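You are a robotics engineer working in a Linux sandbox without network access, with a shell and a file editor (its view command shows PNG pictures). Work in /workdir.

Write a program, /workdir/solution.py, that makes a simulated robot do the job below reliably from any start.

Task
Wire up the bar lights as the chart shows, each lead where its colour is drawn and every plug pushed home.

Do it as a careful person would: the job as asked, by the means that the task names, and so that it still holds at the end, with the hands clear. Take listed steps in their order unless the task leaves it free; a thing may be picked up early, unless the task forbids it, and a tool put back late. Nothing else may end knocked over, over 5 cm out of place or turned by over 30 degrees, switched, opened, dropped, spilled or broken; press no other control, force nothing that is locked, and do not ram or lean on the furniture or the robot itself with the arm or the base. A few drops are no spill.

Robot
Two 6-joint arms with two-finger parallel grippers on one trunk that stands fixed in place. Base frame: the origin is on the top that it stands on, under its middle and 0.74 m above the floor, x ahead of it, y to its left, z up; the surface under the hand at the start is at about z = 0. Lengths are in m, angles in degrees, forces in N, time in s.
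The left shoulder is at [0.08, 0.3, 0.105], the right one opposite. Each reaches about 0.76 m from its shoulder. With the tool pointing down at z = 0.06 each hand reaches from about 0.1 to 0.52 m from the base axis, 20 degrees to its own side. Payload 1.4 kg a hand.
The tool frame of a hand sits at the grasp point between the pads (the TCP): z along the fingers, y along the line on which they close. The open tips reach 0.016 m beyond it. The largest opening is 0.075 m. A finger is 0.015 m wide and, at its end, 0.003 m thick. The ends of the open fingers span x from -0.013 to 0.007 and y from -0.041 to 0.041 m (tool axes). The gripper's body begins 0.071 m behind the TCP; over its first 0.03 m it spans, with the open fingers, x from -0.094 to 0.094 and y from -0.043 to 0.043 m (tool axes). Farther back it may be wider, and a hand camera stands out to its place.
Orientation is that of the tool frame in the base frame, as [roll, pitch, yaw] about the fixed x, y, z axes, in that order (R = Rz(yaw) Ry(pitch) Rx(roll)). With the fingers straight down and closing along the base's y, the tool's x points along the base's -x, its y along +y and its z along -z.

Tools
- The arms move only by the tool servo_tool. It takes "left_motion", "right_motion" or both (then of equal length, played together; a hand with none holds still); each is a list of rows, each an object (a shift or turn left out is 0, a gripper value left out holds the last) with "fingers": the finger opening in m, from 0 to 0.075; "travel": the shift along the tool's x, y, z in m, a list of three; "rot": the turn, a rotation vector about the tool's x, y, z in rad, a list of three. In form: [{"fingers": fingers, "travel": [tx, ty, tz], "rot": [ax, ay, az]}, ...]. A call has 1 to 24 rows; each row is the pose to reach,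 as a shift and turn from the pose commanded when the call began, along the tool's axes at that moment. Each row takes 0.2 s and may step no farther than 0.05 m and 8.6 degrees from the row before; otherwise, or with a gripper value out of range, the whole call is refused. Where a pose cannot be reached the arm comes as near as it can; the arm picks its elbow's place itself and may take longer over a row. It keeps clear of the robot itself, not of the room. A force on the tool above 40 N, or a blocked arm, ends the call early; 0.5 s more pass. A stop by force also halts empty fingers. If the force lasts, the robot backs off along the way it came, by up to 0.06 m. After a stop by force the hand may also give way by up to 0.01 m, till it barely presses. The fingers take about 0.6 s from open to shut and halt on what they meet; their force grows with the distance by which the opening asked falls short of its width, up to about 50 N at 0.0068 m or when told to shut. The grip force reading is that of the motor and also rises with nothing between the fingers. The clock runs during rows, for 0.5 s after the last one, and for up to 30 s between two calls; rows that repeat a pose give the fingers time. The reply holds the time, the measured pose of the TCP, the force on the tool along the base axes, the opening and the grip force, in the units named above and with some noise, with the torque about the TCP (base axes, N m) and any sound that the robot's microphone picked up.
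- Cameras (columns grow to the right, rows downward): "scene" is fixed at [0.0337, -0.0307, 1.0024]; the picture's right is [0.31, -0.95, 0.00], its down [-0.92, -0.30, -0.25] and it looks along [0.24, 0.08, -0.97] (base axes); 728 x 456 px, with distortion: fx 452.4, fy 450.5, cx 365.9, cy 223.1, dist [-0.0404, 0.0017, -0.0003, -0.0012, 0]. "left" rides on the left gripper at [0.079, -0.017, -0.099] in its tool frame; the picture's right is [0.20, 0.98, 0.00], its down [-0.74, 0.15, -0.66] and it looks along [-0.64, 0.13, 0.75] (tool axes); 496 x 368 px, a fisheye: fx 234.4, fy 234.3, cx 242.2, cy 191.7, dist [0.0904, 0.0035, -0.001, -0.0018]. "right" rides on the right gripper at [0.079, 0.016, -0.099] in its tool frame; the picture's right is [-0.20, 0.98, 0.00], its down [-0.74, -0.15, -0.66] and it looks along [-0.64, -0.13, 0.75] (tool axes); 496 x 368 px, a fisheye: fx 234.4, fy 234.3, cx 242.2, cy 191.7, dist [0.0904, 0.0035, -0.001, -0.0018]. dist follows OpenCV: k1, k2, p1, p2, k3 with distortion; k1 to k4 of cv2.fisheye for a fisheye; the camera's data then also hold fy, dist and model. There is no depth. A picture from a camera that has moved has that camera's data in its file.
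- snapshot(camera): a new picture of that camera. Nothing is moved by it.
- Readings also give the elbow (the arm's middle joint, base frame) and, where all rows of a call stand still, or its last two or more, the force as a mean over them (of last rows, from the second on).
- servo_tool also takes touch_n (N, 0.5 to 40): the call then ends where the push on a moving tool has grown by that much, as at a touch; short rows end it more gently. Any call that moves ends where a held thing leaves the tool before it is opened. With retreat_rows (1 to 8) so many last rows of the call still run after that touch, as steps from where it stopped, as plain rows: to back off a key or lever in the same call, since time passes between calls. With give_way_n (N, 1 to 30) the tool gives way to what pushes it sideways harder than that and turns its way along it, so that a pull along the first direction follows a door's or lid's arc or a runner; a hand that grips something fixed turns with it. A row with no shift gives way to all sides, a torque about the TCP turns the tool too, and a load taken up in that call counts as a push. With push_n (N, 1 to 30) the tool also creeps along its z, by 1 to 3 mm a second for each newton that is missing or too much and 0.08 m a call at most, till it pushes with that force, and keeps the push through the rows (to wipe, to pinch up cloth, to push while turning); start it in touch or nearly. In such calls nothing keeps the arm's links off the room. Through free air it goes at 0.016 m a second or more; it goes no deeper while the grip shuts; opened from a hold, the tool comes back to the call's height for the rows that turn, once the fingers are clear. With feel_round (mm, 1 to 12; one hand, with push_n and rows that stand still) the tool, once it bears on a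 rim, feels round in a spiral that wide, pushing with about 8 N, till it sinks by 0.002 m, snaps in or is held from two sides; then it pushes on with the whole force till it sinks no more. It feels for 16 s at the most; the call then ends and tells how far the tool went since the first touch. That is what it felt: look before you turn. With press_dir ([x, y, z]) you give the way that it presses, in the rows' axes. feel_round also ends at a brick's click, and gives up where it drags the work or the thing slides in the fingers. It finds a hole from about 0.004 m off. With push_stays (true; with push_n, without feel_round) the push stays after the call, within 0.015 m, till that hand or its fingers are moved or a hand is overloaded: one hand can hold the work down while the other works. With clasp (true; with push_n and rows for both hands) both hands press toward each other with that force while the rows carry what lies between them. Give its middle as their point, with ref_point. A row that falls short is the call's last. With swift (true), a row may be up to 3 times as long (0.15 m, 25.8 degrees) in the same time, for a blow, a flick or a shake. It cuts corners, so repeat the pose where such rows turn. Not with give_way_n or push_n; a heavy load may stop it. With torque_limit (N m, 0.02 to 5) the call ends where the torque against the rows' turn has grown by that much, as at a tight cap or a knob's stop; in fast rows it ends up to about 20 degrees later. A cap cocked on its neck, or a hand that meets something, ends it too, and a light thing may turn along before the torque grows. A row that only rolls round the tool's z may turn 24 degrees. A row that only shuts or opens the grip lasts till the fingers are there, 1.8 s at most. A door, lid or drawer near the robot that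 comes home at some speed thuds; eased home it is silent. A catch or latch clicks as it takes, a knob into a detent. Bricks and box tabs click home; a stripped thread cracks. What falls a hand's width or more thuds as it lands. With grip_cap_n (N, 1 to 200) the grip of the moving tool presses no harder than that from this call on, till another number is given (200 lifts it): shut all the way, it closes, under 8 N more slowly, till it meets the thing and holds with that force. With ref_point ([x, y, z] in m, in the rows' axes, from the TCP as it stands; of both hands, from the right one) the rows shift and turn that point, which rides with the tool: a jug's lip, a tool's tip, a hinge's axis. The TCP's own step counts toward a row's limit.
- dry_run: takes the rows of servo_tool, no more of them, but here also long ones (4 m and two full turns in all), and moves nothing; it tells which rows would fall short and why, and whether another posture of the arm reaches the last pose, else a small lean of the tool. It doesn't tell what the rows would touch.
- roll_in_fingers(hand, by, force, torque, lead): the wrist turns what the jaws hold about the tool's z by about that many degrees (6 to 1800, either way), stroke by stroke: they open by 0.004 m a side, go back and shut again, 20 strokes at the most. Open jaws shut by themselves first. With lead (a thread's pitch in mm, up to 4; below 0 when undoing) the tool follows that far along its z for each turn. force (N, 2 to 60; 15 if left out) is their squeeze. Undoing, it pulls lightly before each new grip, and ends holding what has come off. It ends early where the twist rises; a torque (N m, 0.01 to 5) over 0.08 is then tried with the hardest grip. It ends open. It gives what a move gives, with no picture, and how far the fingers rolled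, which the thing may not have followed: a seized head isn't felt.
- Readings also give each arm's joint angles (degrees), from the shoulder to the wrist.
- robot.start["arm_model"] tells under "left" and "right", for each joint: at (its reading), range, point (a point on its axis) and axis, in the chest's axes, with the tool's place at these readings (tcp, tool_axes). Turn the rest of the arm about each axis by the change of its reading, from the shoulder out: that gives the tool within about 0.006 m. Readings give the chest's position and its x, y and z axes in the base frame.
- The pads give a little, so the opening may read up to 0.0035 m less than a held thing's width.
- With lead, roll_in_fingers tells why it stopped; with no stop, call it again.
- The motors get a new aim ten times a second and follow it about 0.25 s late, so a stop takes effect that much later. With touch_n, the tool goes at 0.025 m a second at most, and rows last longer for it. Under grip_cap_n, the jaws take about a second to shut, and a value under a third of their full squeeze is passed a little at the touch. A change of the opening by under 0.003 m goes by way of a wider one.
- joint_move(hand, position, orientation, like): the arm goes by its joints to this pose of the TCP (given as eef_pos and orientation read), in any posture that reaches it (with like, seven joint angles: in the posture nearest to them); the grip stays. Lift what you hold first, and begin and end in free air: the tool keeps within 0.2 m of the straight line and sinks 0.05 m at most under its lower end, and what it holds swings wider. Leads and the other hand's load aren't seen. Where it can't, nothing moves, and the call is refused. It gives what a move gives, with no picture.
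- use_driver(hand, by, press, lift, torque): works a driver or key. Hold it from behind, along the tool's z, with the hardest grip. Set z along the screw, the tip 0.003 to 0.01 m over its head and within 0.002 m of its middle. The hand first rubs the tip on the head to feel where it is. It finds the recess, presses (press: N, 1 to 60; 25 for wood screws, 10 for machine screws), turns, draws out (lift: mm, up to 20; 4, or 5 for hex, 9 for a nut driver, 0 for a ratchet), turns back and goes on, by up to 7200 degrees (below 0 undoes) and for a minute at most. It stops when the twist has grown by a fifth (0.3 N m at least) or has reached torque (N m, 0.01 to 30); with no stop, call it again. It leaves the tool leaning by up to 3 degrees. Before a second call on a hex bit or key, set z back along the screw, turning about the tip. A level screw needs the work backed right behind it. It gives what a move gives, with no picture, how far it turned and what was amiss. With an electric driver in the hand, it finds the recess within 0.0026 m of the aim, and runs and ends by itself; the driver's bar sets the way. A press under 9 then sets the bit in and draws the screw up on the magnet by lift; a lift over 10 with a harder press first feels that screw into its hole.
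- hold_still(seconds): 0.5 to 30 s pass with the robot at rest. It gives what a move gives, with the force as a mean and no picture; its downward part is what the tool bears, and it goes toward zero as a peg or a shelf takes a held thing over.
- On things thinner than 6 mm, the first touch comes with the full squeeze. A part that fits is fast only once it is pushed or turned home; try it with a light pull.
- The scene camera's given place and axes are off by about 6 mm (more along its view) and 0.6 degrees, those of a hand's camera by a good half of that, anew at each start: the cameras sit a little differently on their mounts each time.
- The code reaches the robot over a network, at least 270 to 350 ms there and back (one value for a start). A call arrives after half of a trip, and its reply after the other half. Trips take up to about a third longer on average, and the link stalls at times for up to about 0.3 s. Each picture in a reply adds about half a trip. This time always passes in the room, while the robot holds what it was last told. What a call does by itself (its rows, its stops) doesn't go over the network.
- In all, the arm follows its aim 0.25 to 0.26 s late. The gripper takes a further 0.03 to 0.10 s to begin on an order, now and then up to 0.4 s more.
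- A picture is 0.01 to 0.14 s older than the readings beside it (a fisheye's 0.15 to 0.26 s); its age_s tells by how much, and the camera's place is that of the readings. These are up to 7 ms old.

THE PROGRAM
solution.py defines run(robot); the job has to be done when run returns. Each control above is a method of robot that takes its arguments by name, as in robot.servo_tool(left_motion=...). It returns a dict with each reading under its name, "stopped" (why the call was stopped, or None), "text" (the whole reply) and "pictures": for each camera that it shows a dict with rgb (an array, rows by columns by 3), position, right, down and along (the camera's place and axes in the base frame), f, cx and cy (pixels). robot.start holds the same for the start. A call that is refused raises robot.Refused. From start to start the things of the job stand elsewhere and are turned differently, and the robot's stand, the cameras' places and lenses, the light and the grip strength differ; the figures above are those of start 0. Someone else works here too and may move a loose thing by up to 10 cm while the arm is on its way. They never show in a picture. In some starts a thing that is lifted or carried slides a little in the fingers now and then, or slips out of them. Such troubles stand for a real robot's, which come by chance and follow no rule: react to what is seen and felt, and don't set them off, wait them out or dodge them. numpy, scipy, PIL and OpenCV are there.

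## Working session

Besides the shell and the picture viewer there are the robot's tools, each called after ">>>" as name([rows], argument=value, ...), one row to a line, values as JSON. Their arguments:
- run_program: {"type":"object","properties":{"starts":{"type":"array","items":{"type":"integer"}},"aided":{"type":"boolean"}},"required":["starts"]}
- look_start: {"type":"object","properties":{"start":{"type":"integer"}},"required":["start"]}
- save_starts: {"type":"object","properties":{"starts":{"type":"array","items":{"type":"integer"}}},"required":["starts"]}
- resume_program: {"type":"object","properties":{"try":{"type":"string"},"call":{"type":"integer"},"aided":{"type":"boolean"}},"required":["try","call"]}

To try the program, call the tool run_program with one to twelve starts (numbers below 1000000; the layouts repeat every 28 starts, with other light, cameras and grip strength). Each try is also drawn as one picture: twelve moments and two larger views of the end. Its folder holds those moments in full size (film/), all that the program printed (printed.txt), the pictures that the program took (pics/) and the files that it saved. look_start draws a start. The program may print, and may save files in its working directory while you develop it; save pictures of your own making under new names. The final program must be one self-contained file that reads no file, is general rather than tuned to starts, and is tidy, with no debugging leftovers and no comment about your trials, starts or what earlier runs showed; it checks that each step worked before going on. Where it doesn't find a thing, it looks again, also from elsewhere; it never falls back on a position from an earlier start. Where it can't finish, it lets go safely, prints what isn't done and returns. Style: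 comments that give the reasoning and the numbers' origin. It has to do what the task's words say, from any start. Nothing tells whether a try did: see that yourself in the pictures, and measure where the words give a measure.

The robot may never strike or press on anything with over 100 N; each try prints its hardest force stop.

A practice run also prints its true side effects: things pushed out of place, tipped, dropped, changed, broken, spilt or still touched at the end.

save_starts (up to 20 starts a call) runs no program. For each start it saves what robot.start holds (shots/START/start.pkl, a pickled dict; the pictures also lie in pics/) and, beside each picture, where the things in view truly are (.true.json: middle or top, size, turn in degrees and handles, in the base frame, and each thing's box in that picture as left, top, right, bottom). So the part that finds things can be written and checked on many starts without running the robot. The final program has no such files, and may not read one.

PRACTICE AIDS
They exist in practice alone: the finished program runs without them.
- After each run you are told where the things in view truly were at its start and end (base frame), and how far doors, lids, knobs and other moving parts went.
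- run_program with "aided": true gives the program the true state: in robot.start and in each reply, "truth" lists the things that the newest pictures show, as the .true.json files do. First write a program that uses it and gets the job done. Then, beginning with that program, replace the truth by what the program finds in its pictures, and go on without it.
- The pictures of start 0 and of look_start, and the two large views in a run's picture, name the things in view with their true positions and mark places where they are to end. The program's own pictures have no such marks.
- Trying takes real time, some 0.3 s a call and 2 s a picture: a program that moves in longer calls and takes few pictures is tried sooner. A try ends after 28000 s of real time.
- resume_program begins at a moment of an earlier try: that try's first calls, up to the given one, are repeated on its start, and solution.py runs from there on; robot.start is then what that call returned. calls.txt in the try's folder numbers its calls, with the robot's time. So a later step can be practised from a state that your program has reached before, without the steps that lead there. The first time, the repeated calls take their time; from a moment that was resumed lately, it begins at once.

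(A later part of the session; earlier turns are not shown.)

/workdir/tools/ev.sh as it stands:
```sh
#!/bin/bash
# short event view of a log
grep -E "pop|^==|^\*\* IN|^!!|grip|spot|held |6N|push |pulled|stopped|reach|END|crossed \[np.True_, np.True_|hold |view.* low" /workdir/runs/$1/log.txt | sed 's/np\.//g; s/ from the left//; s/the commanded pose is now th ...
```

>>> run_program(starts=[112,113,115,119,121,122], aided=true)

```text
start 112: the program ran to its end; ended at 632 s after 394 calls; force stops 0; side effects: none; picture: runs/020_start112/film.png
truly, at the start (base frame, m): red lead middle [0.38, -0.183, 0.002]; red plug middle [0.317, -0.052, 0.007], turned -176.0 degrees; red plug middle [0.356, -0.028, 0.007], turned 95.0 degrees; green lead middle [0.226, 0.167, 0.002]; green plug middle [0.238, 0.012, 0.007], turned -180.0 degrees; green plug middle [0.283, 0.022, 0.007], turned 18.0 degrees; yellow lead middle [0.393, 0.276, 0.002]; yellow plug middle [0.368, 0.132, 0.007], turned 150.0 degrees; yellow plug middle [0.413, 0.12, 0.007], turned 112.0 degrees; blue lead middle [0.221, -0.208, 0.002]; blue plug middle [0.184, -0.058, 0.007], turned 177.0 degrees; blue plug middle [0.23, -0.054, 0.007], turned 12.0 degrees; wiring chart middle [0.678, 0.002, 0.133], turned -89.0 degrees
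truly, at the end (base frame, m): red lead middle [0.3, 0.204, 0.013]; red plug middle [0.435, 0.34, 0.039], turned -85.0 degrees; red plug middle [0.435, 0.108, 0.039], turned 83.0 degrees; green lead middle [0.296, 0.173, 0.015]; green plug middle [0.438, 0.056, 0.04], turned 96.0 degrees; green plug middle [0.437, 0.225, 0.04], turned -117.0 degrees; yellow lead middle [0.308, -0.093, 0.015]; yellow plug middle [0.436, -0.175, 0.039], turned 97.0 degrees; yellow plug middle [0.436, -0.048, 0.039], turned 96.0 degrees; blue lead middle [0.307, -0.149, 0.018]; blue plug middle [0.436, 0.004, 0.04], turned 94.0 degrees; blue plug middle [0.436, -0.3, 0.04], turned -86.0 degrees; rinser star middle [0.28, -0.86, 0.008], turned -78.0 degrees
Trying again: the plug isn't where it was.

start 113: the program ran to its end; ended at 569 s after 338 calls; force stops 0; side effects: none; picture: runs/020_start113/film.png
truly, at the start (base frame, m): red lead middle [0.381, -0.338, 0.002]; red plug middle [0.395, -0.209, 0.007], turned 172.0 degrees; red plug middle [0.438, -0.194, 0.007], turned 37.0 degrees; green lead middle [0.34, 0.149, 0.002]; green plug middle [0.237, 0.031, 0.007], turned 139.0 degrees; green plug middle [0.274, 0.01, 0.007], turned -5.0 degrees; yellow lead middle [0.328, 0.079, 0.006]; yellow plug middle [0.278, -0.058, 0.007], turned -41.0 degrees; yellow plug middle [0.294, -0.074, 0.007], turned -16.0 degrees; blue lead middle [0.189, -0.283, 0.002]; blue plug middle [0.201, -0.13, 0.007], turned 159.0 degrees; blue plug middle [0.246, -0.14, 0.007], turned -6.0 degrees; wiring chart middle [0.675, -0.17, 0.133], turned -84.0 degrees
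truly, at the end (base frame, m): red lead middle [0.365, 0.186, 0.019]; red plug middle [0.435, 0.008, 0.039], turned 71.0 degrees; red plug middle [0.436, 0.24, 0.04], turned 78.0 degrees; green lead middle [0.291, 0.044, 0.015]; green plug middle [0.437, -0.044, 0.039], turned -106.0 degrees; green plug middle [0.438, 0.125, 0.04], turned -120.0 degrees; yellow lead middle [0.299, -0.2, 0.017]; yellow plug middle [0.435, -0.275, 0.039], turned 63.0 degrees; yellow plug middle [0.436, -0.148, 0.04], turned 86.0 degrees; blue lead middle [0.329, -0.248, 0.016]; blue plug middle [0.436, -0.4, 0.04], turned 83.0 degrees; blue plug middle [0.435, -0.096, 0.039], turned 67.0 degrees

start 115: the program ran to its end; ended at 731 s after 433 calls; force stops 0; side effects: none; picture: runs/020_start115/film.png
truly, at the start (base frame, m): red lead middle [0.4, -0.097, 0.003]; red plug middle [0.333, 0.036, 0.007], turned -158.0 degrees; red plug middle [0.375, 0.056, 0.007], turned -159.0 degrees; green lead middle [0.257, 0.316, 0.002]; green plug middle [0.179, 0.181, 0.007], turned 146.0 degrees; green plug middle [0.222, 0.164, 0.007], turned -17.0 degrees; yellow lead middle [0.363, 0.372, 0.002]; yellow plug middle [0.328, 0.229, 0.007], turned 151.0 degrees; yellow plug middle [0.372, 0.215, 0.007], turned 104.0 degrees; blue lead middle [0.288, -0.043, 0.002]; blue plug middle [0.176, 0.063, 0.007], turned -155.0 degrees; blue plug middle [0.213, 0.091, 0.007], turned 63.0 degrees; wiring chart middle [0.674, 0.089, 0.133], turned -92.0 degrees
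truly, at the end (base frame, m): red lead middle [0.346, 0.296, 0.022]; red plug middle [0.436, 0.208, 0.04], turned -93.0 degrees; red plug middle [0.435, 0.439, 0.039], turned 96.0 degrees; green lead middle [0.345, 0.281, 0.03]; green plug middle [0.438, 0.156, 0.04], turned -89.0 degrees; green plug middle [0.438, 0.325, 0.04], turned -89.0 degrees; yellow lead middle [0.287, -0.013, 0.014]; yellow plug middle [0.435, -0.075, 0.038], turned 151.0 degrees; yellow plug middle [0.435, 0.052, 0.039], turned 159.0 degrees; blue lead middle [0.307, -0.049, 0.014]; blue plug middle [0.436, 0.104, 0.04], turned 58.0 degrees; blue plug middle [0.436, -0.2, 0.04], turned 82.0 degrees; rinser star middle [0.28, -0.76, 0.008], turned -78.0 degrees; splash ring middle [0.42, -0.83, 0.022], turned -90.0 degrees
Trying again: the arm was stopped on its way.

start 119: the program ran to its end; ended at 655 s after 381 calls; force stops 0; side effects: none; picture: runs/020_start119/film.png
truly, at the start (base frame, m): red lead middle [0.304, -0.135, 0.002]; red plug middle [0.333, 0.016, 0.007], turned -10.0 degrees; red plug middle [0.377, 0.001, 0.007], turned 148.0 degrees; green lead middle [0.189, 0.305, 0.002]; green plug middle [0.239, 0.157, 0.007], turned -165.0 degrees; green plug middle [0.28, 0.178, 0.007], turned 32.0 degrees; yellow lead middle [0.39, 0.293, 0.002]; yellow plug middle [0.355, 0.152, 0.007], turned 146.0 degrees; yellow plug middle [0.398, 0.136, 0.007], turned 108.0 degrees; blue lead middle [0.191, -0.101, 0.002]; blue plug middle [0.218, 0.051, 0.007], turned 153.0 degrees; blue plug middle [0.262, 0.036, 0.007], turned -12.0 degrees; wiring chart middle [0.68, 0.049, 0.133], turned -92.0 degrees
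truly, at the end (base frame, m): red lead middle [0.313, 0.272, 0.015]; red plug middle [0.435, 0.158, 0.039], turned 80.0 degrees; red plug middle [0.435, 0.39, 0.039], turned 84.0 degrees; green lead middle [0.305, 0.204, 0.015]; green plug middle [0.438, 0.275, 0.04], turned -103.0 degrees; green plug middle [0.438, 0.106, 0.04], turned -100.0 degrees; yellow lead middle [0.291, -0.087, 0.015]; yellow plug middle [0.436, -0.125, 0.039], turned 111.0 degrees; yellow plug middle [0.436, 0.002, 0.039], turned 95.0 degrees; blue lead middle [0.306, -0.099, 0.017]; blue plug middle [0.436, 0.054, 0.04], turned -78.0 degrees; blue plug middle [0.436, -0.25, 0.04], turned 81.0 degrees; rinser star middle [0.28, -0.81, 0.008], turned -78.0 degrees

start 121: the program ran to its end; ended at 580 s after 343 calls; force stops 0; side effects: none; picture: runs/020_start121/film.png
truly, at the start (base frame, m): red lead middle [0.367, -0.239, 0.002]; red plug middle [0.413, -0.094, 0.007], turned 65.0 degrees; red plug middle [0.455, -0.112, 0.007], turned -20.0 degrees; green lead middle [0.311, 0.148, 0.002]; green plug middle [0.31, 0.002, 0.007], turned 34.0 degrees; green plug middle [0.356, -0.005, 0.007], turned 0.0 degrees; yellow lead middle [0.325, 0.328, 0.002]; yellow plug middle [0.332, 0.174, 0.007], turned 116.0 degrees; yellow plug middle [0.377, 0.183, 0.007], turned 158.0 degrees; blue lead middle [0.28, -0.106, 0.002]; blue plug middle [0.19, 0.018, 0.007], turned -171.0 degrees; blue plug middle [0.231, 0.039, 0.007], turned 38.0 degrees; wiring chart middle [0.681, 0.012, 0.133], turned -87.0 degrees
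truly, at the end (base frame, m): red lead middle [0.312, 0.223, 0.019]; red plug middle [0.435, 0.34, 0.039], turned -94.0 degrees; red plug middle [0.435, 0.109, 0.039], turned -83.0 degrees; green lead middle [0.315, 0.174, 0.014]; green plug middle [0.438, 0.225, 0.04], turned -97.0 degrees; green plug middle [0.437, 0.056, 0.039], turned -111.0 degrees; yellow lead middle [0.29, -0.112, 0.016]; yellow plug middle [0.435, -0.175, 0.039], turned -126.0 degrees; yellow plug middle [0.435, -0.048, 0.039], turned -150.0 degrees; blue lead middle [0.338, -0.15, 0.016]; blue plug middle [0.436, 0.004, 0.04], turned 88.0 degrees; blue plug middle [0.435, -0.3, 0.039], turned -80.0 degrees; rinser star middle [0.28, -0.86, 0.008], turned -78.0 degrees

start 122: the program ran to its end; ended at 694 s after 413 calls; force stops 0; side effects: none; picture: runs/020_start122/film.png
truly, at the start (base frame, m): red lead middle [0.306, -0.213, 0.002]; red plug middle [0.313, -0.059, 0.007], turned 158.0 degrees; red plug middle [0.359, -0.069, 0.007], turned 169.0 degrees; green lead middle [0.225, 0.233, 0.002]; green plug middle [0.175, 0.097, 0.007], turned -179.0 degrees; green plug middle [0.223, 0.067, 0.007], turned -6.0 degrees; yellow lead middle [0.29, 0.205, 0.004]; yellow plug middle [0.351, 0.067, 0.006], turned -149.0 degrees; yellow plug middle [0.394, 0.088, 0.006], turned -149.0 degrees; blue lead middle [0.359, -0.262, 0.004]; blue plug middle [0.241, -0.152, 0.007], turned 16.0 degrees; blue plug middle [0.28, -0.144, 0.007], turned -44.0 degrees; wiring chart middle [0.687, -0.045, 0.133], turned -89.0 degrees
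truly, at the end (base frame, m): red lead middle [0.298, 0.156, 0.014]; red plug middle [0.435, 0.29, 0.039], turned -84.0 degrees; red plug middle [0.436, 0.058, 0.04], turned 77.0 degrees; green lead middle [0.295, 0.122, 0.015]; green plug middle [0.438, 0.006, 0.039], turned -121.0 degrees; green plug middle [0.438, 0.175, 0.04], turned 104.0 degrees; yellow lead middle [0.3, -0.15, 0.015]; yellow plug middle [0.436, -0.098, 0.04], turned 143.0 degrees; yellow plug middle [0.435, -0.225, 0.039], turned 94.0 degrees; blue lead middle [0.375, -0.219, 0.025]; blue plug middle [0.435, -0.046, 0.039], turned -164.0 degrees; blue plug middle [0.436, -0.35, 0.04], turned -90.0 degrees
Trying again: the fingers didn't close on the plug alone.
Trying again: the plug slipped out of the fingers.
```

```bash
cd /workdir; rm -rf runs/*/pics; for s in 112 113 115 119 121 122; do echo "=== $s"; tools/ev.sh 020_start$s 150 | grep -v "push 17.*True\|6N\|held True\|IN socket.*True" ; done | cut -c1-140 | head -330
```

```text
=== 112
== socket 3 (red) try 0 plug [ 0.356 -0.027 0.006] 121.72 aside
 grip right [-0.005, 20.0, 0.0, 0.0, 0.03] 1.0 trace 16 cov [] dip 0 v20 | hold [-1.2 0. 2.6] 19.722 table 0.886 gap 11.4
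 spot [0.329 0.06 0.006] 120.0 120.345 0.22
== socket 6 (yellow) try 0 plug [0.413 0.128 0.006] -103.943 
 grip left [-0.005, 35.0, 12.0, 18.0, 0.03] 0.49 trace 15 cov [] dip 0 v26 | hold [ 1. 0. -2.] 31.051 table 0.456 gap 11.5
== socket 7 (yellow) try 0 plug [0.401 0.057 0.006] -17.913 
 grip left [-0.005, 35.0, 0.0, 0.0, 0.03] 0.0 trace 14 cov [] dip 0 v32 | hold [1.9 0. 0. ] 34.771 table -0.069 gap 11.8
== socket 3 (red) try 1 plug [0.332 0.057 0.006] 117.58 
 grip right [-0.008, 35.0, -12.0, 0.0, 0.03] 0.27 trace 46 cov [-142] dip 0 v38 | hold [ 2.8 0. -2.1] 34.951 table 1.493 gap 11.5
== socket 1 (red) try 0 plug [ 0.298 -0.024 0.006] -73.235 
 grip right [-0.005, 35.0, 0.0, 0.0, 0.03] 1.0 trace 15 cov [] dip 0 v45 | hold [ 0.525 0. -0.117] 35.192 table 1.875 gap 11.6
 grip left [-0.005, 35.0, 0.0, 0.0, 0.03] 0.0 trace 14 cov [] dip 0 v51 | hold [ 0.113 0. -0.1 ] 35.318 table 1.512 gap 11.7
 spot [ 0.329 -0.02 0.006] -15.0 28.48 0.32
!! snagged yellow
 grip left [-0.005, 35.0, 0.0, 0.0, 0.03] 0.0 trace 14 cov [] dip 0 v57 | hold [1.051 0. 0.003] 34.943 table 1.611 gap 11.7
 spot [0.329 0.06 0.006] -15.0 -13.633 0.44
 crossed [True_, True_] 0.04
== socket 2 (green) try 0 plug [0.278 0.029 0.006] -79.085 
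!! SETBACK the plug isn't where it was
== search green [0.235 0.009 0.006]
== socket 2 (green) try 1 plug [0.287 0.106 0.006] -73.447 
 grip left [-0.054, 20.0, 0.0, 0.0, 0.03] 1.82 trace 14 cov [] dip 0 v57 | hold [45.4 0. 14.8] 20.161 table 2.027 gap 1.8
 crossed [True_, True_] 0.06
 grip left [-0.005, 35.0, 0.0, 0.0, 0.03] 0.0 trace 12 cov [] dip 0 v71 | hold [ 0.397 0. -0.162] 35.456 table 1.307 gap 11.8
 spot [0.329 0.16 0.006] -75.0 -73.493 0.18
== socket 4 (green) try 1 plug [0.266 0.143 0.006] -42.808 
 grip left [-0.142, 20.0, -12.0, 0.0, 0.03] 2.35 trace 46 cov [-58, -64] dip 0 v71 | hold [130.1 0. 33.7] 20.304 table 2.0 gap 2.3
 crossed [True_, True_] 0.0
 grip left [0.008, 20.0, 0.0, 0.0, 0.03] 1.15 trace 12 cov [-54] dip 0 v83 | hold [-15.3 0. -1.2] 20.227 table 2.465 gap 11.5
 grip left [-0.005, 35.0, 0.0, 0.0, 0.03] 0.0 trace 13 cov [] dip 0 v89 | hold [ 0.714 0. -0.183] 35.533 table 2.906 gap 11.7
 spot [0.249 0.06 0.006] -90.0 -93.314 0.19
== socket 8 (blue) try 0 plug [ 0.225 -0.06 0.006] 96.339 
 grip right [-0.038, 20.0, 0.0, 0.0, 0.03] 1.74 trace 17 cov [] dip 0 v89 | hold [29.4 0. 10.5] 20.271 table 2.551 gap 2.6
 grip right [-0.005, 35.0, 0.0, 0.0, 0.03] 0.0 trace 14 cov [] dip 0 v101 | hold [ 0.663 0. -0.114] 35.143 table 2.852 gap 11.7
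 spot [ 0.229 -0.12 0.006] 90.0 92.652 0.26
== socket 5 (blue) try 0 plug [ 0.181 -0.066 0.006] 91.211 
 grip right [-0.005, 35.0, 0.0, 0.0, 0.03] 0.0 trace 12 cov [] dip 0 v107 | hold [ 0.235 0. -0.056] 34.837 table 2.889 gap 11.8
== inspect
END real 815.279 cpu 79.882 MB 628
=== 113
== socket 3 (red) try 0 plug [ 0.393 -0.207 0.006] 107.751 
 grip right [-0.005, 35.0, -12.0, 0.0, 0.03] 0.09 trace 14 cov [] dip 0 v20 | hold [ 0.5 0. -2.2] 34.78 table -0.116 gap 11.6
== socket 1 (red) try 0 plug [ 0.436 -0.191 0.006] 106.805 
 grip right [-0.005, 35.0, -24.0, 0.0, 0.03] 1.45 trace 21 cov [] dip 0 v26 | hold [ 0.5 0. -4.9] 35.124 table -1.101 gap 11.2
 grip left [-0.005, 35.0, 0.0, 0.0, 0.03] 0.02 trace 46 cov [] dip 0 v32 | hold [ 1.061 0. -0.059] 34.904 table 2.846 gap 11.4
 spot [ 0.228 -0.04 0.006] -30.0 11.432 0.59
** IN socket 1 (red) False
== push again socket 1 (red) 0.002
 push 17 [ 2.6 -1.7 0.5] [-4. -0.1 1.8] False [-0.599 0.23 -0.065]
 push 22 [ 2.7 0.3 -0.5] [3.2 0.5 1.9] False [-0.652 0.029 -0.129]
 pulled [4.2 1. 0.4] [ 2.5 -0.8 -0.2]
== socket 8 (blue) try 0 plug [ 0.204 -0.133 0.006] 78.451 
 grip right [-0.005, 35.0, 0.0, 0.0, 0.03] 0.0 trace 15 cov [] dip 0 v40 | hold [-0.757 0. -0.113] 35.233 table 3.785 gap 11.7
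== socket 5 (blue) try 0 plug [ 0.248 -0.13 0.006] 76.218 
 grip right [-0.005, 35.0, 0.0, 0.0, 0.03] 0.0 trace 11 cov [] dip 0 v46 | hold [-0.571 0. -0.18 ] 35.46 table 2.969 gap 11.5
== socket 6 (yellow) try 0 plug [ 0.294 -0.059 0.006] -106.211 
 grip left [0.008, 20.0, 0.0, 18.0, 0.03] 2.38 trace 46 cov [] dip 0 v55 | hold [-11.6 0. 0.1] 20.256 table 2.041 gap 11.3
 grip left [-0.005, 35.0, 0.0, 0.0, 0.03] 0.04 trace 15 cov [] dip 0 v61 | hold [ 0.618 0. -0.099] 35.111 table 1.951 gap 11.7
 spot [ 0.308 -0.08 0.006] -105.0 -104.039 0.15
== socket 7 (yellow) try 0 plug [ 0.22 -0.057 0.006] -138.242 
 grip left [-0.005, 6.0, 0.0, 0.0, 0.03] 1.06 trace 33 cov [-132, -138] dip 0 v67 | hold [-4.9 0. 3.7] 6.004 table 3.847 gap 11.6
 grip right [-0.005, 35.0, 0.0, 18.0, 0.03] 0.4 trace 46 cov [] dip 0 v73 | hold [ 0.625 0. -0.016] 34.933 table 4.215 gap 11.8
 spot [ 0.228 -0.08 0.006] 45.0 96.515 0.31
== socket 2 (green) try 0 plug [0.281 0.015 0.006] -120.847 
 grip left [-0.005, 35.0, 0.0, 0.0, 0.03] 0.0 trace 17 cov [] dip 0 v79 | hold [-1.9 0. -0. ] 34.833 table 2.707 gap 11.1
 push 17 [ 0.7 1.6 -0. ] [ 4.1 -2. -4.5] False [-0.047 -0.129 -0.357]
 push 22 [-1.245 1.155 0.48 ] [-1.5 1.9 -1.2] True [-0.404 -0.737 -0.189]
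== socket 4 (green) try 0 plug [0.234 0.033 0.006] -125.553 
 grip left [-0.005, 35.0, 0.0, 0.0, 0.03] 0.0 trace 11 cov [] dip 0 v85 | hold [-0.085 0. -0.027] 34.96 table 3.094 gap 11.6
 push 17 [-0.55 -1.001 1.013] [-2.3 4.4 -0.2] False [ 0.18 0.071 -0.355]
 push 22 [-2.9 -0.2 0.6] [ 1.1 0.7 -0.9] True [-0.671 -0.987 -0.051]
== inspect
END real 672.68 cpu 76.713 MB 556
=== 115
== socket 6 (yellow) try 0 plug [0.372 0.211 0.006] -104.695 aside
 grip left [-0.005, 35.0, 0.0, 0.0, 0.03] 1.0 trace 15 cov [] dip 0 v20 | hold [0.115 0. 0.01 ] 34.78 table 1.143 gap 11.3
 spot [0.329 0.14 0.006] -105.0 -105.588 0.21
== socket 1 (red) try 0 plug [0.38 0.03 0.006] -72.826 
 grip right [-0.005, 20.0, 0.0, 0.0, 0.03] 1.03 trace 46 cov [] dip 2 v27 | hold [-2.7 0. 2.2] 19.966 table 1.492 gap 11.3
 grip right [-0.005, 35.0, 0.0, 0.0, 0.03] 2.71 trace 46 cov [-50, -56, -62, -68] dip 0 v34 | hold [-0.008 0. -0.069] 35.007 table 2.741 gap
 grip left [-0.005, 35.0, 0.0, 0.0, 0.03] 0.0 trace 15 cov [] dip 0 v40 | hold [1.7 0. 0.1] 34.474 table 2.029 gap 11.4
 spot [0.269 0.12 0.006] -15.0 36.292 0.41
== socket 3 (red) try 0 plug [0.334 0.04 0.006] 107.178 
 grip right [-0.005, 35.0, 12.0, 0.0, 0.03] 0.12 trace 46 cov [] dip 0 v47 | hold [ 0.6 0. -2.3] 34.782 table 1.717 gap 11.4
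!! snagged yellow
 grip left [-0.005, 35.0, 0.0, 0.0, 0.03] 0.0 trace 14 cov [] dip 0 v53 | hold [ 1.206 0. -0.079] 35.129 table 0.593 gap 11.5
 spot [0.329 0.1 0.006] -15.0 -24.231 0.4
 held False [ 1.206 0. -0.079] 35.129
== socket 2 (green) try 0 plug [0.27 0.171 0.006] -86.408 
 grip left [-0.114, 20.0, 0.0, 0.0, 0.03] 2.12 trace 46 cov [-78] dip -1 v53 | hold [103.5 0. 30.9] 19.875 table 1.51 gap 2.0
 crossed [True_, True_] 0.03
 grip left [-0.005, 35.0, -12.0, 0.0, 0.03] 0.09 trace 17 cov [] dip 0 v67 | hold [-1.2 0. 4. ] 34.877 table 1.385 gap 11.1
 spot [0.229 0.12 0.006] -90.0 -95.124 0.25
 grip left [-0.005, 35.0, 0.0, 0.0, 0.03] 0.0 trace 14 cov [] dip 0 v74 | hold [0.5 0. 3. ] 34.308 table 1.908 gap 11.4
 spot [0.249 0.28 0.006] -75.0 -84.887 0.29
!! snagged blue
 spot [0.209 0.22 0.006] -75.0 -75.932 0.3
== socket 2 (green) try 3 plug [0.312 0.206 0.006] -50.009 
 ** call 234 414.1 ["left hand out of reach, approached as far as the arm can: row 9 (row 9: the arm would meet the robot's body; short by 0
 ** call 236 416.5 ["left hand out of reach, approached as far as the arm can: row 1 (row 1: the arm would meet the robot's body; short by 0
!! SETBACK the arm was stopped on its way
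== socket 8 (blue) try 0 plug [0.25 0.18 0.006] 104.809 
 grip right [-0.005, 35.0, 0.0, 0.0, 0.03] 0.09 trace 18 cov [] dip 0 v83 | hold [-0.963 0. -0.1 ] 35.292 table 2.934 gap 11.4
== socket 5 (blue) try 0 plug [0.14 0.104 0.006] -42.554 
 grip right [-0.005, 35.0, 0.0, 0.0, 0.03] 0.04 trace 16 cov [] dip 0 v90 | hold [-0.096 0. -0.105] 35.169 table 3.915 gap 11.5
== socket 6 (yellow) try 1 plug [0.34 0.163 0.006] -108.852 
 grip left [0.008, 20.0, 0.0, 0.0, 0.03] 1.15 trace 22 cov [-56] dip 0 v96 | hold [-14.4 0. -1. ] 20.16 table 0.995 gap 11.3
 grip left [-0.005, 35.0, 0.0, 0.0, 0.03] 0.0 trace 20 cov [] dip 0 v102 | hold [-1.3 0. 2.4] 35.214 table 1.43 gap 11.2
 spot [0.289 0.1 0.006] -105.0 -107.119 0.21
== socket 7 (yellow) try 0 plug [0.332 0.171 0.006] -79.93 
 grip left [-0.005, 35.0, 0.0, 0.0, 0.03] 1.25 trace 17 cov [-46] dip 0 v108 | hold [-0.016 0. -0.08 ] 35.059 table 1.028 gap 11.4
== socket 2 (green) try 4 plug [0.296 0.199 0.006] -35.929 
 grip left [-0.005, 35.0, 0.0, 0.0, 0.03] 1.0 trace 19 cov [-58] dip 0 v114 | hold [1.7 0. 0. ] 34.619 table 0.383 gap 11.4
== socket 4 (green) try 0 plug [0.21 0.212 0.006] 95.939 
 grip left [-0.005, 35.0, 0.0, 0.0, 0.03] 0.0 trace 20 cov [] dip 0 v121 | hold [1.261 0. 0.035] 34.54 table 1.421 gap 11.6
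== inspect
END real 957.687 cpu 100.505 MB 760
=== 119
== socket 6 (yellow) try 0 plug [0.356 0.151 0.006] -108.787 aside
 grip left [-0.005, 35.0, 0.0, 0.0, 0.03] 1.0 trace 15 cov [] dip 0 v38 | hold [1.282 0. 0.037] 34.793 table 1.184 gap 11.8
 spot [0.329 0.14 0.006] -105.0 -106.659 0.17
== socket 3 (red) try 0 plug [0.377 0.001 0.006] 70.316 aside
 grip left [-0.005, 6.0, 0.0, 0.0, 0.03] 1.03 trace 13 cov [] dip 0 v44 | hold [-5.8 0. 3.2] 5.837 table -0.033 gap 11.7
 spot [ 0.329 -0.04 0.006] 60.0 64.187 0.22
== socket 6 (yellow) try 1 plug [0.396 0.131 0.006] -109.593 
 grip left [-0.005, 35.0, 12.0, 0.0, 0.03] 0.21 trace 12 cov [] dip 0 v50 | hold [ 1.1 0. -2. ] 34.935 table -0.081 gap 11.4
== socket 7 (yellow) try 0 plug [0.333 0.108 0.006] -63.875 
 grip left [-0.005, 35.0, 0.0, 0.0, 0.021] 0.28 trace 14 cov [] dip 0 v56 | hold [ 0.759 0. -0.16 ] 35.328 table 0.074 gap 11.5
== socket 3 (red) try 1 plug [0.308 0.002 0.006] 79.23 
 grip right [-0.005, 35.0, 0.0, 0.0, 0.03] 0.0 trace 15 cov [-70] dip 0 v62 | hold [ 0.786 0. -0.131] 35.402 table -0.857 gap 11.5
== socket 1 (red) try 0 plug [0.441 0.039 0.006] 58.916 
 grip right [-0.09, 35.0, -12.0, 0.0, 0.03] 2.14 trace 30 cov [-30] dip 0 v62 | hold [88.7 0. -0.4] 34.396 table -1.345 gap 1.4
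 crossed [True_, True_] 0.07
 grip right [-0.114, 20.0, 0.0, -18.0, 0.021] 3.54 trace 30 cov [] dip 0 v62 | hold [98.3 0. 29.3] 19.964 table 0.114 gap 1.7
 spot [0.329 0.1 0.006] 30.0 30.452 0.33
 crossed [True_, True_] 0.0
 grip left [-0.008, 35.0, 0.0, -18.0, 0.021] 1.56 trace 15 cov [] dip 0 v84 | hold [3.6 0. 0.1] 34.561 table 0.907 gap 11.7
 spot [0.269 0.08 0.006] -15.0 -14.883 0.28
== socket 2 (green) try 0 plug [0.24 0.159 0.006] -61.631 
 grip left [-0.005, 35.0, 0.0, 0.0, 0.03] 0.0 trace 14 cov [] dip 0 v90 | hold [ 1.7 0. -0. ] 34.665 table 0.774 gap 11.6
== socket 4 (green) try 0 plug [0.275 0.174 0.006] -67.347 
 grip left [-0.005, 35.0, 0.0, 0.0, 0.03] 0.0 trace 14 cov [] dip 0 v96 | hold [ 2.7 0. -0.1] 34.861 table 0.555 gap 11.7
== socket 8 (blue) try 0 plug [ 0.26 -0.013 0.006] 57.904 
 grip right [-0.008, 35.0, 0.0, 18.0, 0.021] 3.08 trace 18 cov [-78] dip 0 v102 | hold [ 2.5 0. -0. ] 34.857 table -0.686 gap 11.5
 crossed [True_, True_] 0.04
== socket 5 (blue) try 0 plug [ 0.245 -0.013 0.006] 45.34 
 grip right [-0.005, 35.0, 0.0, 0.0, 0.03] 0.0 trace 13 cov [] dip 0 v108 | hold [3.7 0. 0. ] 34.677 table -1.102 gap 11.5
== inspect
END real 861.77 cpu 136.376 MB 742
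=== 121
== socket 3 (red) try 0 plug [ 0.453 -0.113 0.006] 67.429 
 grip right [-0.07, 20.0, -12.0, 0.0, 0.03] 1.99 trace 16 cov [] dip 0 v | hold [63.7 0. 17.5] 20.108 table -1.344 gap 2.0
!! snagged yellow
 grip right [-0.005, 35.0, 0.0, 0.0, 0.03] 0.0 trace 13 cov [] dip 0 v25 | hold [ 0.711 0. -0.107] 35.084 table 1.59 gap 11.4
 spot [ 0.329 -0.06 0.006] 45.0 48.172 0.71
== socket 1 (red) try 0 plug [ 0.408 -0.103 0.006] 67.162 
 grip right [-0.005, 20.0, 0.0, 0.0, 0.03] 1.0 trace 13 cov [] dip 0 v31 | hold [-1.2 0. 5.3] 19.804 table -0.552 gap 11.5
 grip left [-0.005, 35.0, 0.0, 0.0, 0.03] 0.0 trace 13 cov [] dip 0 v37 | hold [ 0.188 0. -0.068] 35.266 table 3.196 gap 11.1
 spot [0.269 0.08 0.006] 0.0 31.688 0.46
 crossed [True_, True_] 0.04
== socket 6 (yellow) try 0 plug [0.378 0.185 0.006] -82.448 
 grip left [-0.005, 35.0, 0.0, 0.0, 0.03] 0.0 trace 14 cov [] dip 0 v43 | hold [ 1.5 0. -0.1] 34.968 table 0.883 gap 11.7
== socket 7 (yellow) try 0 plug [0.332 0.169 0.006] -77.667 
 grip left [-0.09, 6.0, -12.0, 0.0, 0.021] 4.72 trace 46 cov [] dip 0 v43 | hold [71.7 0. 43.6] 5.921 table 1.068 gap 2.9
 crossed [True_, True_] 0.0
 grip left [-0.008, 35.0, 0.0, 0.0, 0.03] 2.8 trace 46 cov [] dip 0 v59 | hold [ 2.8 0. -0.2] 35.36 table 2.994 gap 11.2
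 spot [0.229 0.16 0.006] -120.0 -124.703 0.32
== socket 2 (green) try 0 plug [0.31 0.004 0.006] -91.361 
 grip left [-0.038, 20.0, 0.0, 0.0, 0.03] 1.94 trace 12 cov [10] dip 0 v59 | hold [32.3 0. 11.8] 19.557 table 1.924 gap 2.6
 crossed [True_, True_] 0.05
 grip left [-0.005, 35.0, 0.0, 0.0, 0.03] 0.0 trace 13 cov [] dip 0 v71 | hold [-0.722 0. -0.117] 34.996 table 1.845 gap 11.6
 spot [0.309 0.04 0.006] -75.0 -78.956 0.2
 push 17 [2.2 0.8 0.6] [-3.4 1. -0.7] False [-0.444 0.919 -0.478]
 push 22 [-1. 2.6 0.3] [-0.9 1.6 -1.5] True [-0.282 0.021 -0.254]
== socket 4 (green) try 0 plug [0.355 0.004 0.006] -93.008 
 grip left [-0.005, 35.0, 0.0, 0.0, 0.03] 0.0 trace 6 cov [] dip 0 v77 | hold [1.8 0. 2.4] 34.956 table 0.896 gap 11.7
 push 17 [ 4.7 -2.1 0.3] [ 0.7 -2. 0.8] False [ 0.508 1.021 -0.301]
 push 22 [ 4.3 -1. 0.3] [-3.7 2.8 -0.5] False [ 0.168 0.719 -0.119]
 push 17 [ 3.5 -1.4 -0.3] [ 3.1 -4.3 2.3] False [ 0.588 0.52 -0.044]
 push 22 [ 1.8 -0.4 -0.1] [ 0.4 -1. -0.5] True [-0.163 0.221 -0.04 ]
== socket 8 (blue) try 0 plug [ 0.22 -0.014 0.006] 167.721 
 grip right [-0.008, 35.0, 0.0, -18.0, 0.021] 1.1 trace 24 cov [] dip 0 v83 | hold [ 1.6 0. -0.1] 35.103 table 4.351 gap 11.4
 crossed [True_, True_] 0.04
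== socket 5 (blue) try 0 plug [0.18 0.021 0.006] 126.196 
 grip right [-0.005, 35.0, 0.0, 0.0, 0.03] 0.01 trace 10 cov [] dip 0 v89 | hold [ 0.954 0. -0.139] 35.069 table 4.867 gap 11.5
== inspect
END real 799.153 cpu 91.389 MB 640
=== 122
== socket 3 (red) try 0 plug [ 0.36 -0.069 0.006] 82.573 aside
 grip right [-0.005, 35.0, 0.0, 0.0, 0.03] 1.0 trace 15 cov [] dip 0 v20 | hold [ 1.5 0. -0.1] 35.139 table -0.925 gap 11.3
 spot [0.33 0. 0.006] 75.0 78.17 0.19
== socket 6 (yellow) try 0 plug [0.35 0.071 0.006] -57.332 
 grip left [-0.005, 35.0, 0.0, 0.0, 0.03] 0.0 trace 16 cov [] dip 0 v26 | hold [ 1.7 0. -0. ] 34.857 table -0.396 gap 11.4
== socket 7 (yellow) try 0 plug [0.428 0.087 0.006] -19.956 
 grip left [-0.005, 35.0, 0.0, 0.0, 0.03] 0.0 trace 42 cov [] dip 0 v32 | hold [2.6 0. 0.1] 34.672 table -1.171 gap 11.1
 push 17 [0.1 0.3 1.9] [ 4. -6.6 -2. ] False [-0.75 -0.157 -0.087]
 push 22 [-1.4 1.3 2.3] [0.6 1.2 0.6] True [-1.252 -0.465 0.133]
== socket 3 (red) try 1 plug [ 0.331 -0.004 0.006] 77.603 
 grip right [0.002, 20.0, 0.0, 0.0, 0.03] 1.15 trace 15 cov [-60, -66, -72] dip 0 v38 | hold [-7. 0. 1.] 19.994 table -0.645 gap 11.2
 grip right [-0.005, 35.0, 0.0, 0.0, 0.03] 0.03 trace 16 cov [] dip 0 v44 | hold [ 1.5 0. -0.1] 35.052 table -0.431 gap 11.6
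 spot [0.33 0.06 0.006] 75.0 76.541 0.16
 held False [ 1.5 0. -0.1] 35.052
== socket 1 (red) try 0 plug [ 0.308 -0.055 0.006] 74.033 
 grip right [-0.005, 35.0, 0.0, 0.0, 0.03] 1.0 trace 15 cov [] dip 0 v52 | hold [ 0.064 0. -0.03 ] 34.778 table -0.671 gap 11.4
 grip left [-0.005, 35.0, 0.0, 0.0, 0.03] 0.0 trace 16 cov [] dip 0 v58 | hold [0.527 0. 0.004] 34.936 table 0.911 gap 11.8
 spot [ 0.29 -0.04 0.006] -15.0 21.208 0.27
== socket 2 (green) try 0 plug [0.227 0.072 0.006] -99.836 
 grip left [-0.005, 35.0, 0.0, 0.0, 0.03] 0.13 trace 15 cov [] dip 0 v65 | hold [ 2.4 0. -0. ] 34.723 table 1.696 gap 11.4
 crossed [True_, True_] 0.04
 push 17 [1.7 0.2 1.4] [-2.1 -0.6 2. ] False [ 0.019 0.33 -0.135]
 push 22 [-1.3 2.2 0.9] [-2.2 2.2 -3.6] True [-0.265 -0.615 -0.151]
== socket 4 (green) try 0 plug [0.17 0.093 0.006] -98.4 
 grip left [-0.005, 35.0, 0.0, 0.0, 0.03] 0.0 trace 13 cov [] dip 0 v71 | hold [-0.193 0. -0.129] 35.334 table 1.825 gap 11.2
== socket 8 (blue) try 0 plug [ 0.264 -0.164 0.006] 148.655 
!! SETBACK the fingers didn't close on the plug alone
== socket 8 (blue) try 1 plug [ 0.273 -0.136 0.006] 142.001 
 grip right [-0.054, 6.0, 0.0, 0.0, 0.03] 1.85 trace 46 cov [-26, -136] dip 9 v79 | hold [37.7 0. 27.1] 6.16 table -0.844 gap 2.1
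 crossed [True_, True_] 0.03
 grip right [-0.005, 35.0, 0.0, 0.0, 0.03] 0.0 trace 17 cov [] dip 11 v89 | hold [-2.9 0. 5.2] 35.104 table -0.43 gap 11.5
 spot [ 0.27 -0.08 0.006] 105.0 118.363 0.3
 grip right [-0.005, 35.0, 0.0, 0.0, 0.03] 0.0 trace 21 cov [-108] dip 0 v96 | hold [1.8 0. 0. ] 34.493 table -1.066 gap 11.6
 spot [ 0.33 -0.08 0.006] 105.0 103.383 0.27
== socket 5 (blue) try 0 plug [ 0.208 -0.153 0.006] 135.982 
 grip right [-0.054, 6.0, 0.0, 0.0, 0.03] 1.85 trace 18 cov [-18] dip 0 v96 | hold [38.3 0. 27.5] 6.125 table -0.698 gap 1.6
 crossed [True_, True_] 0.02
!! SETBACK the plug slipped out of the fingers
== search blue [ 0.204 -0.163 0.006]
== socket 5 (blue) try 2 plug [ 0.195 -0.172 0.006] 132.219 
 grip right [-0.054, 6.0, 12.0, 0.0, 0.03] 2.34 trace 46 cov [-4] dip 0 v96 | hold [38.7 0. 25.7] 6.162 table -0.793 gap 2.0
 grip right [-0.005, 35.0, 0.0, 0.0, 0.03] 0.0 trace 46 cov [] dip 0 v116 | hold [ 1.345 0. -0.018] 34.855 table -0.812 gap 11.1
 spot [ 0.21 -0.22 0.006] 90.0 111.69 0.29
== inspect
END real 884.008 cpu 86.267 MB 682
```

View /workdir/runs/020_start122/film.png

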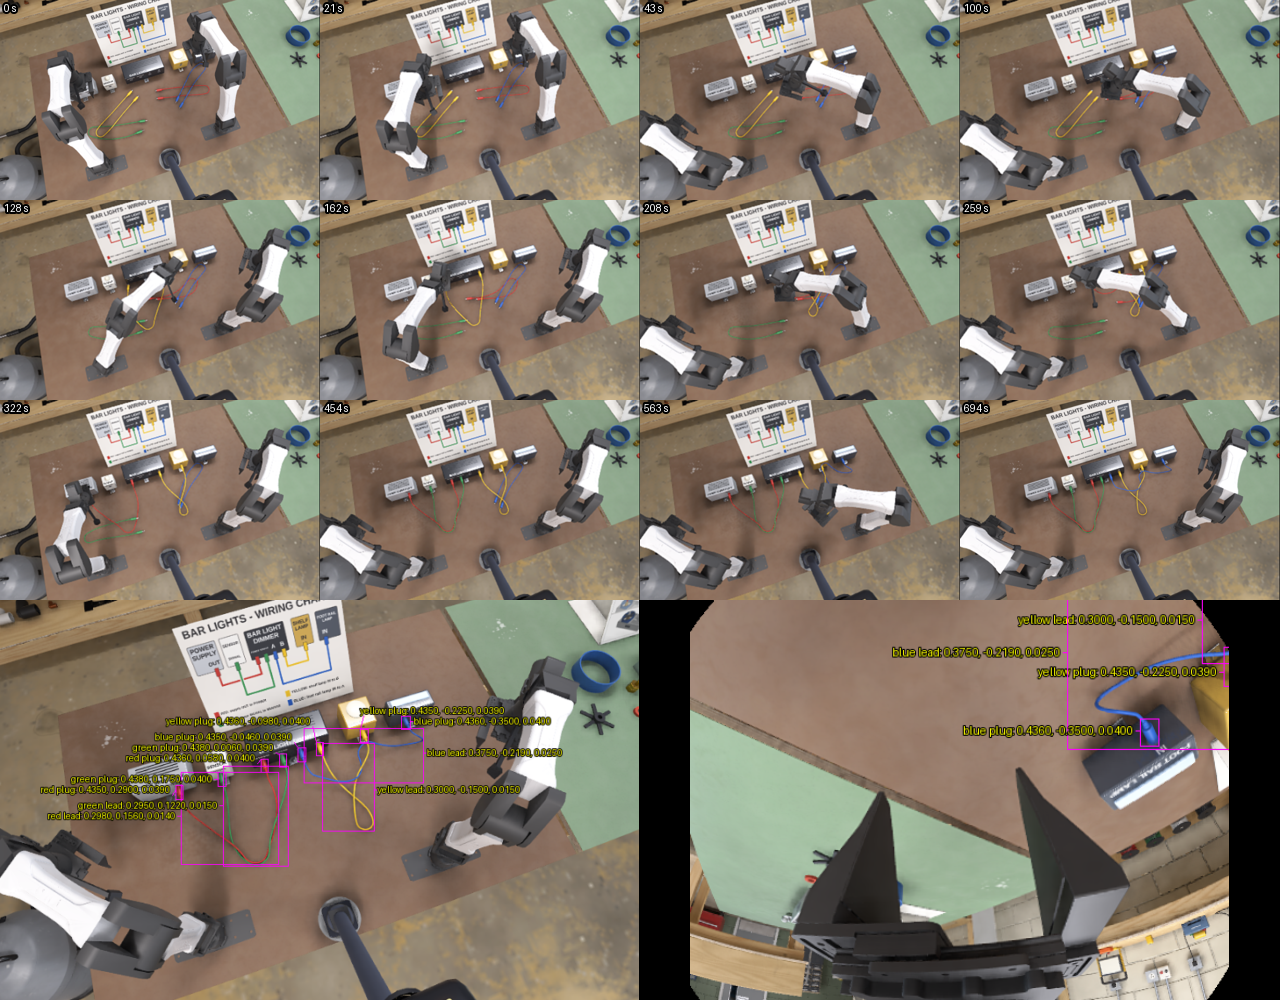

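```bash
cd /workdir; grep -n "call 234" -B12 -A8 runs/020_start115/log.txt | cut -c1-200; echo; grep -n "IN socket 1 from the left (red) False" -B32 -A14 runs/020_start113/log.txt | cut -c1-160
```

```text
316-  spot [0.209 0.22  0.006] -75.0 -75.932 0.3
317-  laid    t=398.6 c=226 p=[205.5 234.5  18.4] lag=[ 0.2 -0.5 -3.9] F=[-0.4  0.9  5. ] gap=0.0114
318-  [view 77 l look c=229] [204.8 231.2  77.7]
319-   loose r(446,181,-7|0.19) y(352,221,90|0.25) g(312,206,-50|0.49) g(305,214,-56|0.39) b(153,83,134|0.60) b(256,173,105|0.65) y(339,181,-96|0.54) y(339,145,-104|0.49) g(214,208,-81|0.75)
320-== socket 2 from the left (green) try 3 plug [0.312 0.206 0.006] -50.009 
321-  grip left [-0.07, 20.0, 0.0, 0.0, 0.03] 1.9 trace 45 cov [] dip 0
322-  [view 78 l look c=231] [315.1 193.4 114.6]
323-   loose r(446,181,-7|0.19) y(352,221,90|0.25) y(339,181,-96|0.54) g(214,208,-81|0.75) b(250,180,105|0.71) b(147,93,136|0.64) y(334,150,-113|0.67)
324-  grip left [-0.005, 6.0, 24.0, 0.0, 0.03] 1.39 trace 1 cov [] dip 0
325-  [view 79 l look c=233] [213.2 221.9 116.1]
326-   loose r(446,181,-7|0.19) y(352,221,90|0.25) y(339,181,-96|0.54) b(250,180,105|0.71) b(147,93,136|0.64) y(334,150,-113|0.67) g(210,216,-80|0.69)
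327-  grip left [-0.005, 35.0, 0.0, 0.0, 0.03] 0.0 trace 20 cov [] dip 0
328:      ** call 234 414.1 ["left hand out of reach, approached as far as the arm can: row 9 (row 9: the arm would meet the robot's body; short by 0.002 m and 4.0 degrees)"]
329-      ** resync left
330-      ** call 236 416.5 ["left hand out of reach, approached as far as the arm can: row 1 (row 1: the arm would meet the robot's body; short by 0.003 m and 7.0 degrees)"]
331-!! SETBACK the arm was stopped on its way
332-  [view 80 l look c=238] [181.8 236.5  99.3]
333-   loose r(446,181,-7|0.19) y(352,221,90|0.25) y(339,181,-96|0.54) b(250,180,105|0.71) b(147,93,136|0.64) y(334,150,-113|0.67) g(212,213,-80|0.69) g(309,209,-23|0.57) g(324,384,-149|0.45)
334-== socket 8 from the left (blue) try 0 plug [0.25  0.18  0.006] 104.809 
335-  grip right [-0.005, 35.0, 0.0, 0.0, 0.03] 0.19 trace 17 cov [] dip 0
336-      ** resync left

166-   snag 0 0 0
167-      ** call 94 171.8 ['head pan, tilt: [-3.1, 53.2]']
168-  [view 34 l look c=95] [385.1 278.6  82.9]
169-   loose y(329,187,59|0.18) g(281,10,-121|0.64) y(283,-56,-109|0.47) g(246,43,-124|0.74) b(251,-142,75|0.67) b(204,-133,78|0.67) y(297,-72,-94|0.56) y(310,-
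170-   rim 0.1 0.5603206
171-   rim 0.8 0.8306482
172-   ring [ 0.   0.5 -2.2]
173-   held True [0.99  0.    0.428] 36.966
174-      ** call 96 174.4 ['head pan, tilt: [-3.1, 53.2]']
175-    near 0.016 [15.9  0.1 -1.1]
176-      ** call 97 175.4 ['head pan, tilt: [-3.1, 53.2]']
177-    near 0.011 [13.   0.2  2.7]
178-      ** call 98 176.5 ['head pan, tilt: [-3.1, 53.2]']
179-    near 0.006 [ 4.5 -0.9 -1.9]
180-      ** call 99 177.5 ['head pan, tilt: [-3.1, 53.2]']
181-    near 0.003 [ 3.1 -0.5 -0.2]
182-      ** call 100 178.6 ['head pan, tilt: [-3.1, 53.2]']
183-    near 0.001 [1.324 0.983 0.112]
184-      ** call 101 179.6 ['head pan, tilt: [-3.1, 53.2]']
185-    near -0.004 [-3.  -0.4 -0.1]
186-      ** call 102 180.7 ['head pan, tilt: [-3.1, 53.2]']
187-    near -0.008 [-3.8 -0.6  1.6]
188-      ** call 103 182.5 ['head pan, tilt: [-3.1, 53.2]']
189-    6N [-7.7 -1.7  0.2] [-7.8 -0.6 -0.3] False
190-      ** call 104 185.8 ['head pan, tilt: [-3.1, 53.2]', 'heard: snap']
191-    push 17 [-1.343 -0.678  1.155] [ 0.4 -1.1 -1.2] True [-0.155  0.389 -0.021]
192-      ** call 105 187.0 ['head pan, tilt: [-3.1, 53.2]']
193-      ** call 106 188.9 ['head pan, tilt: [-3.1, 53.2]']
194-      ** call 107 190.1 ['head pan, tilt: [-3.1, 53.2]']
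195-  [view 35 l look c=108] [416. 240. 107.]
196-   loose y(329,187,59|0.18) g(281,10,-121|0.54) y(283,-56,-109|0.37) g(246,43,-124|0.64) b(251,-142,75|0.57) b(204,-133,78|0.57) y(297,-72,-94|0.46) y(310,-
197-   standing out red 0.96 4.68 [-1.7 -0.4 -0. ] 0.767
198:** IN socket 1 from the left (red) False
199-      ** call 109 192.3 ['head pan, tilt: [-3.1, 53.2]']
200-  [view 36 l look c=110] [426.2 214.4 117.1]
201-   loose y(329,187,59|0.18) g(281,10,-121|0.54) y(283,-56,-109|0.37) g(246,43,-124|0.64) b(251,-142,75|0.57) b(204,-133,78|0.57) y(297,-72,-94|0.46) y(310,-
202-   standing out red 0.87 2.268 [-1.268 -1.235 -0.038] 0.833
203-   inspect socket 1 from the left (red) 0.002 True
204-== push again socket 1 from the left (red) 0.002
205-      ** call 111 194.8 ['head pan, tilt: [-3.1, 53.2]']
206-      ** call 112 196.0 ['head pan, tilt: [-3.1, 53.2]']
207-      ** call 113 197.5 ['head pan, tilt: [-3.1, 53.2]']
208-      ** call 114 198.7 ['head pan, tilt: [-3.1, 53.2]']
209-  shut    t=198.7 c=114 p=[416.6 240.8  50.6] lag=[ 0.7  1.3 -2.2] F=[-1.3 -1.1 -0.5] gap=0.0115
210-      ** call 115 202.4 ['head pan, tilt: [-3.1, 53.2]']
211-    push 17 [ 2.6 -1.7  0.5] [-4.  -0.1  1.8] False [-0.599  0.23  -0.065]
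212-      ** call 116 206.4 ['head pan, tilt: [-3.1, 53.2]']
```

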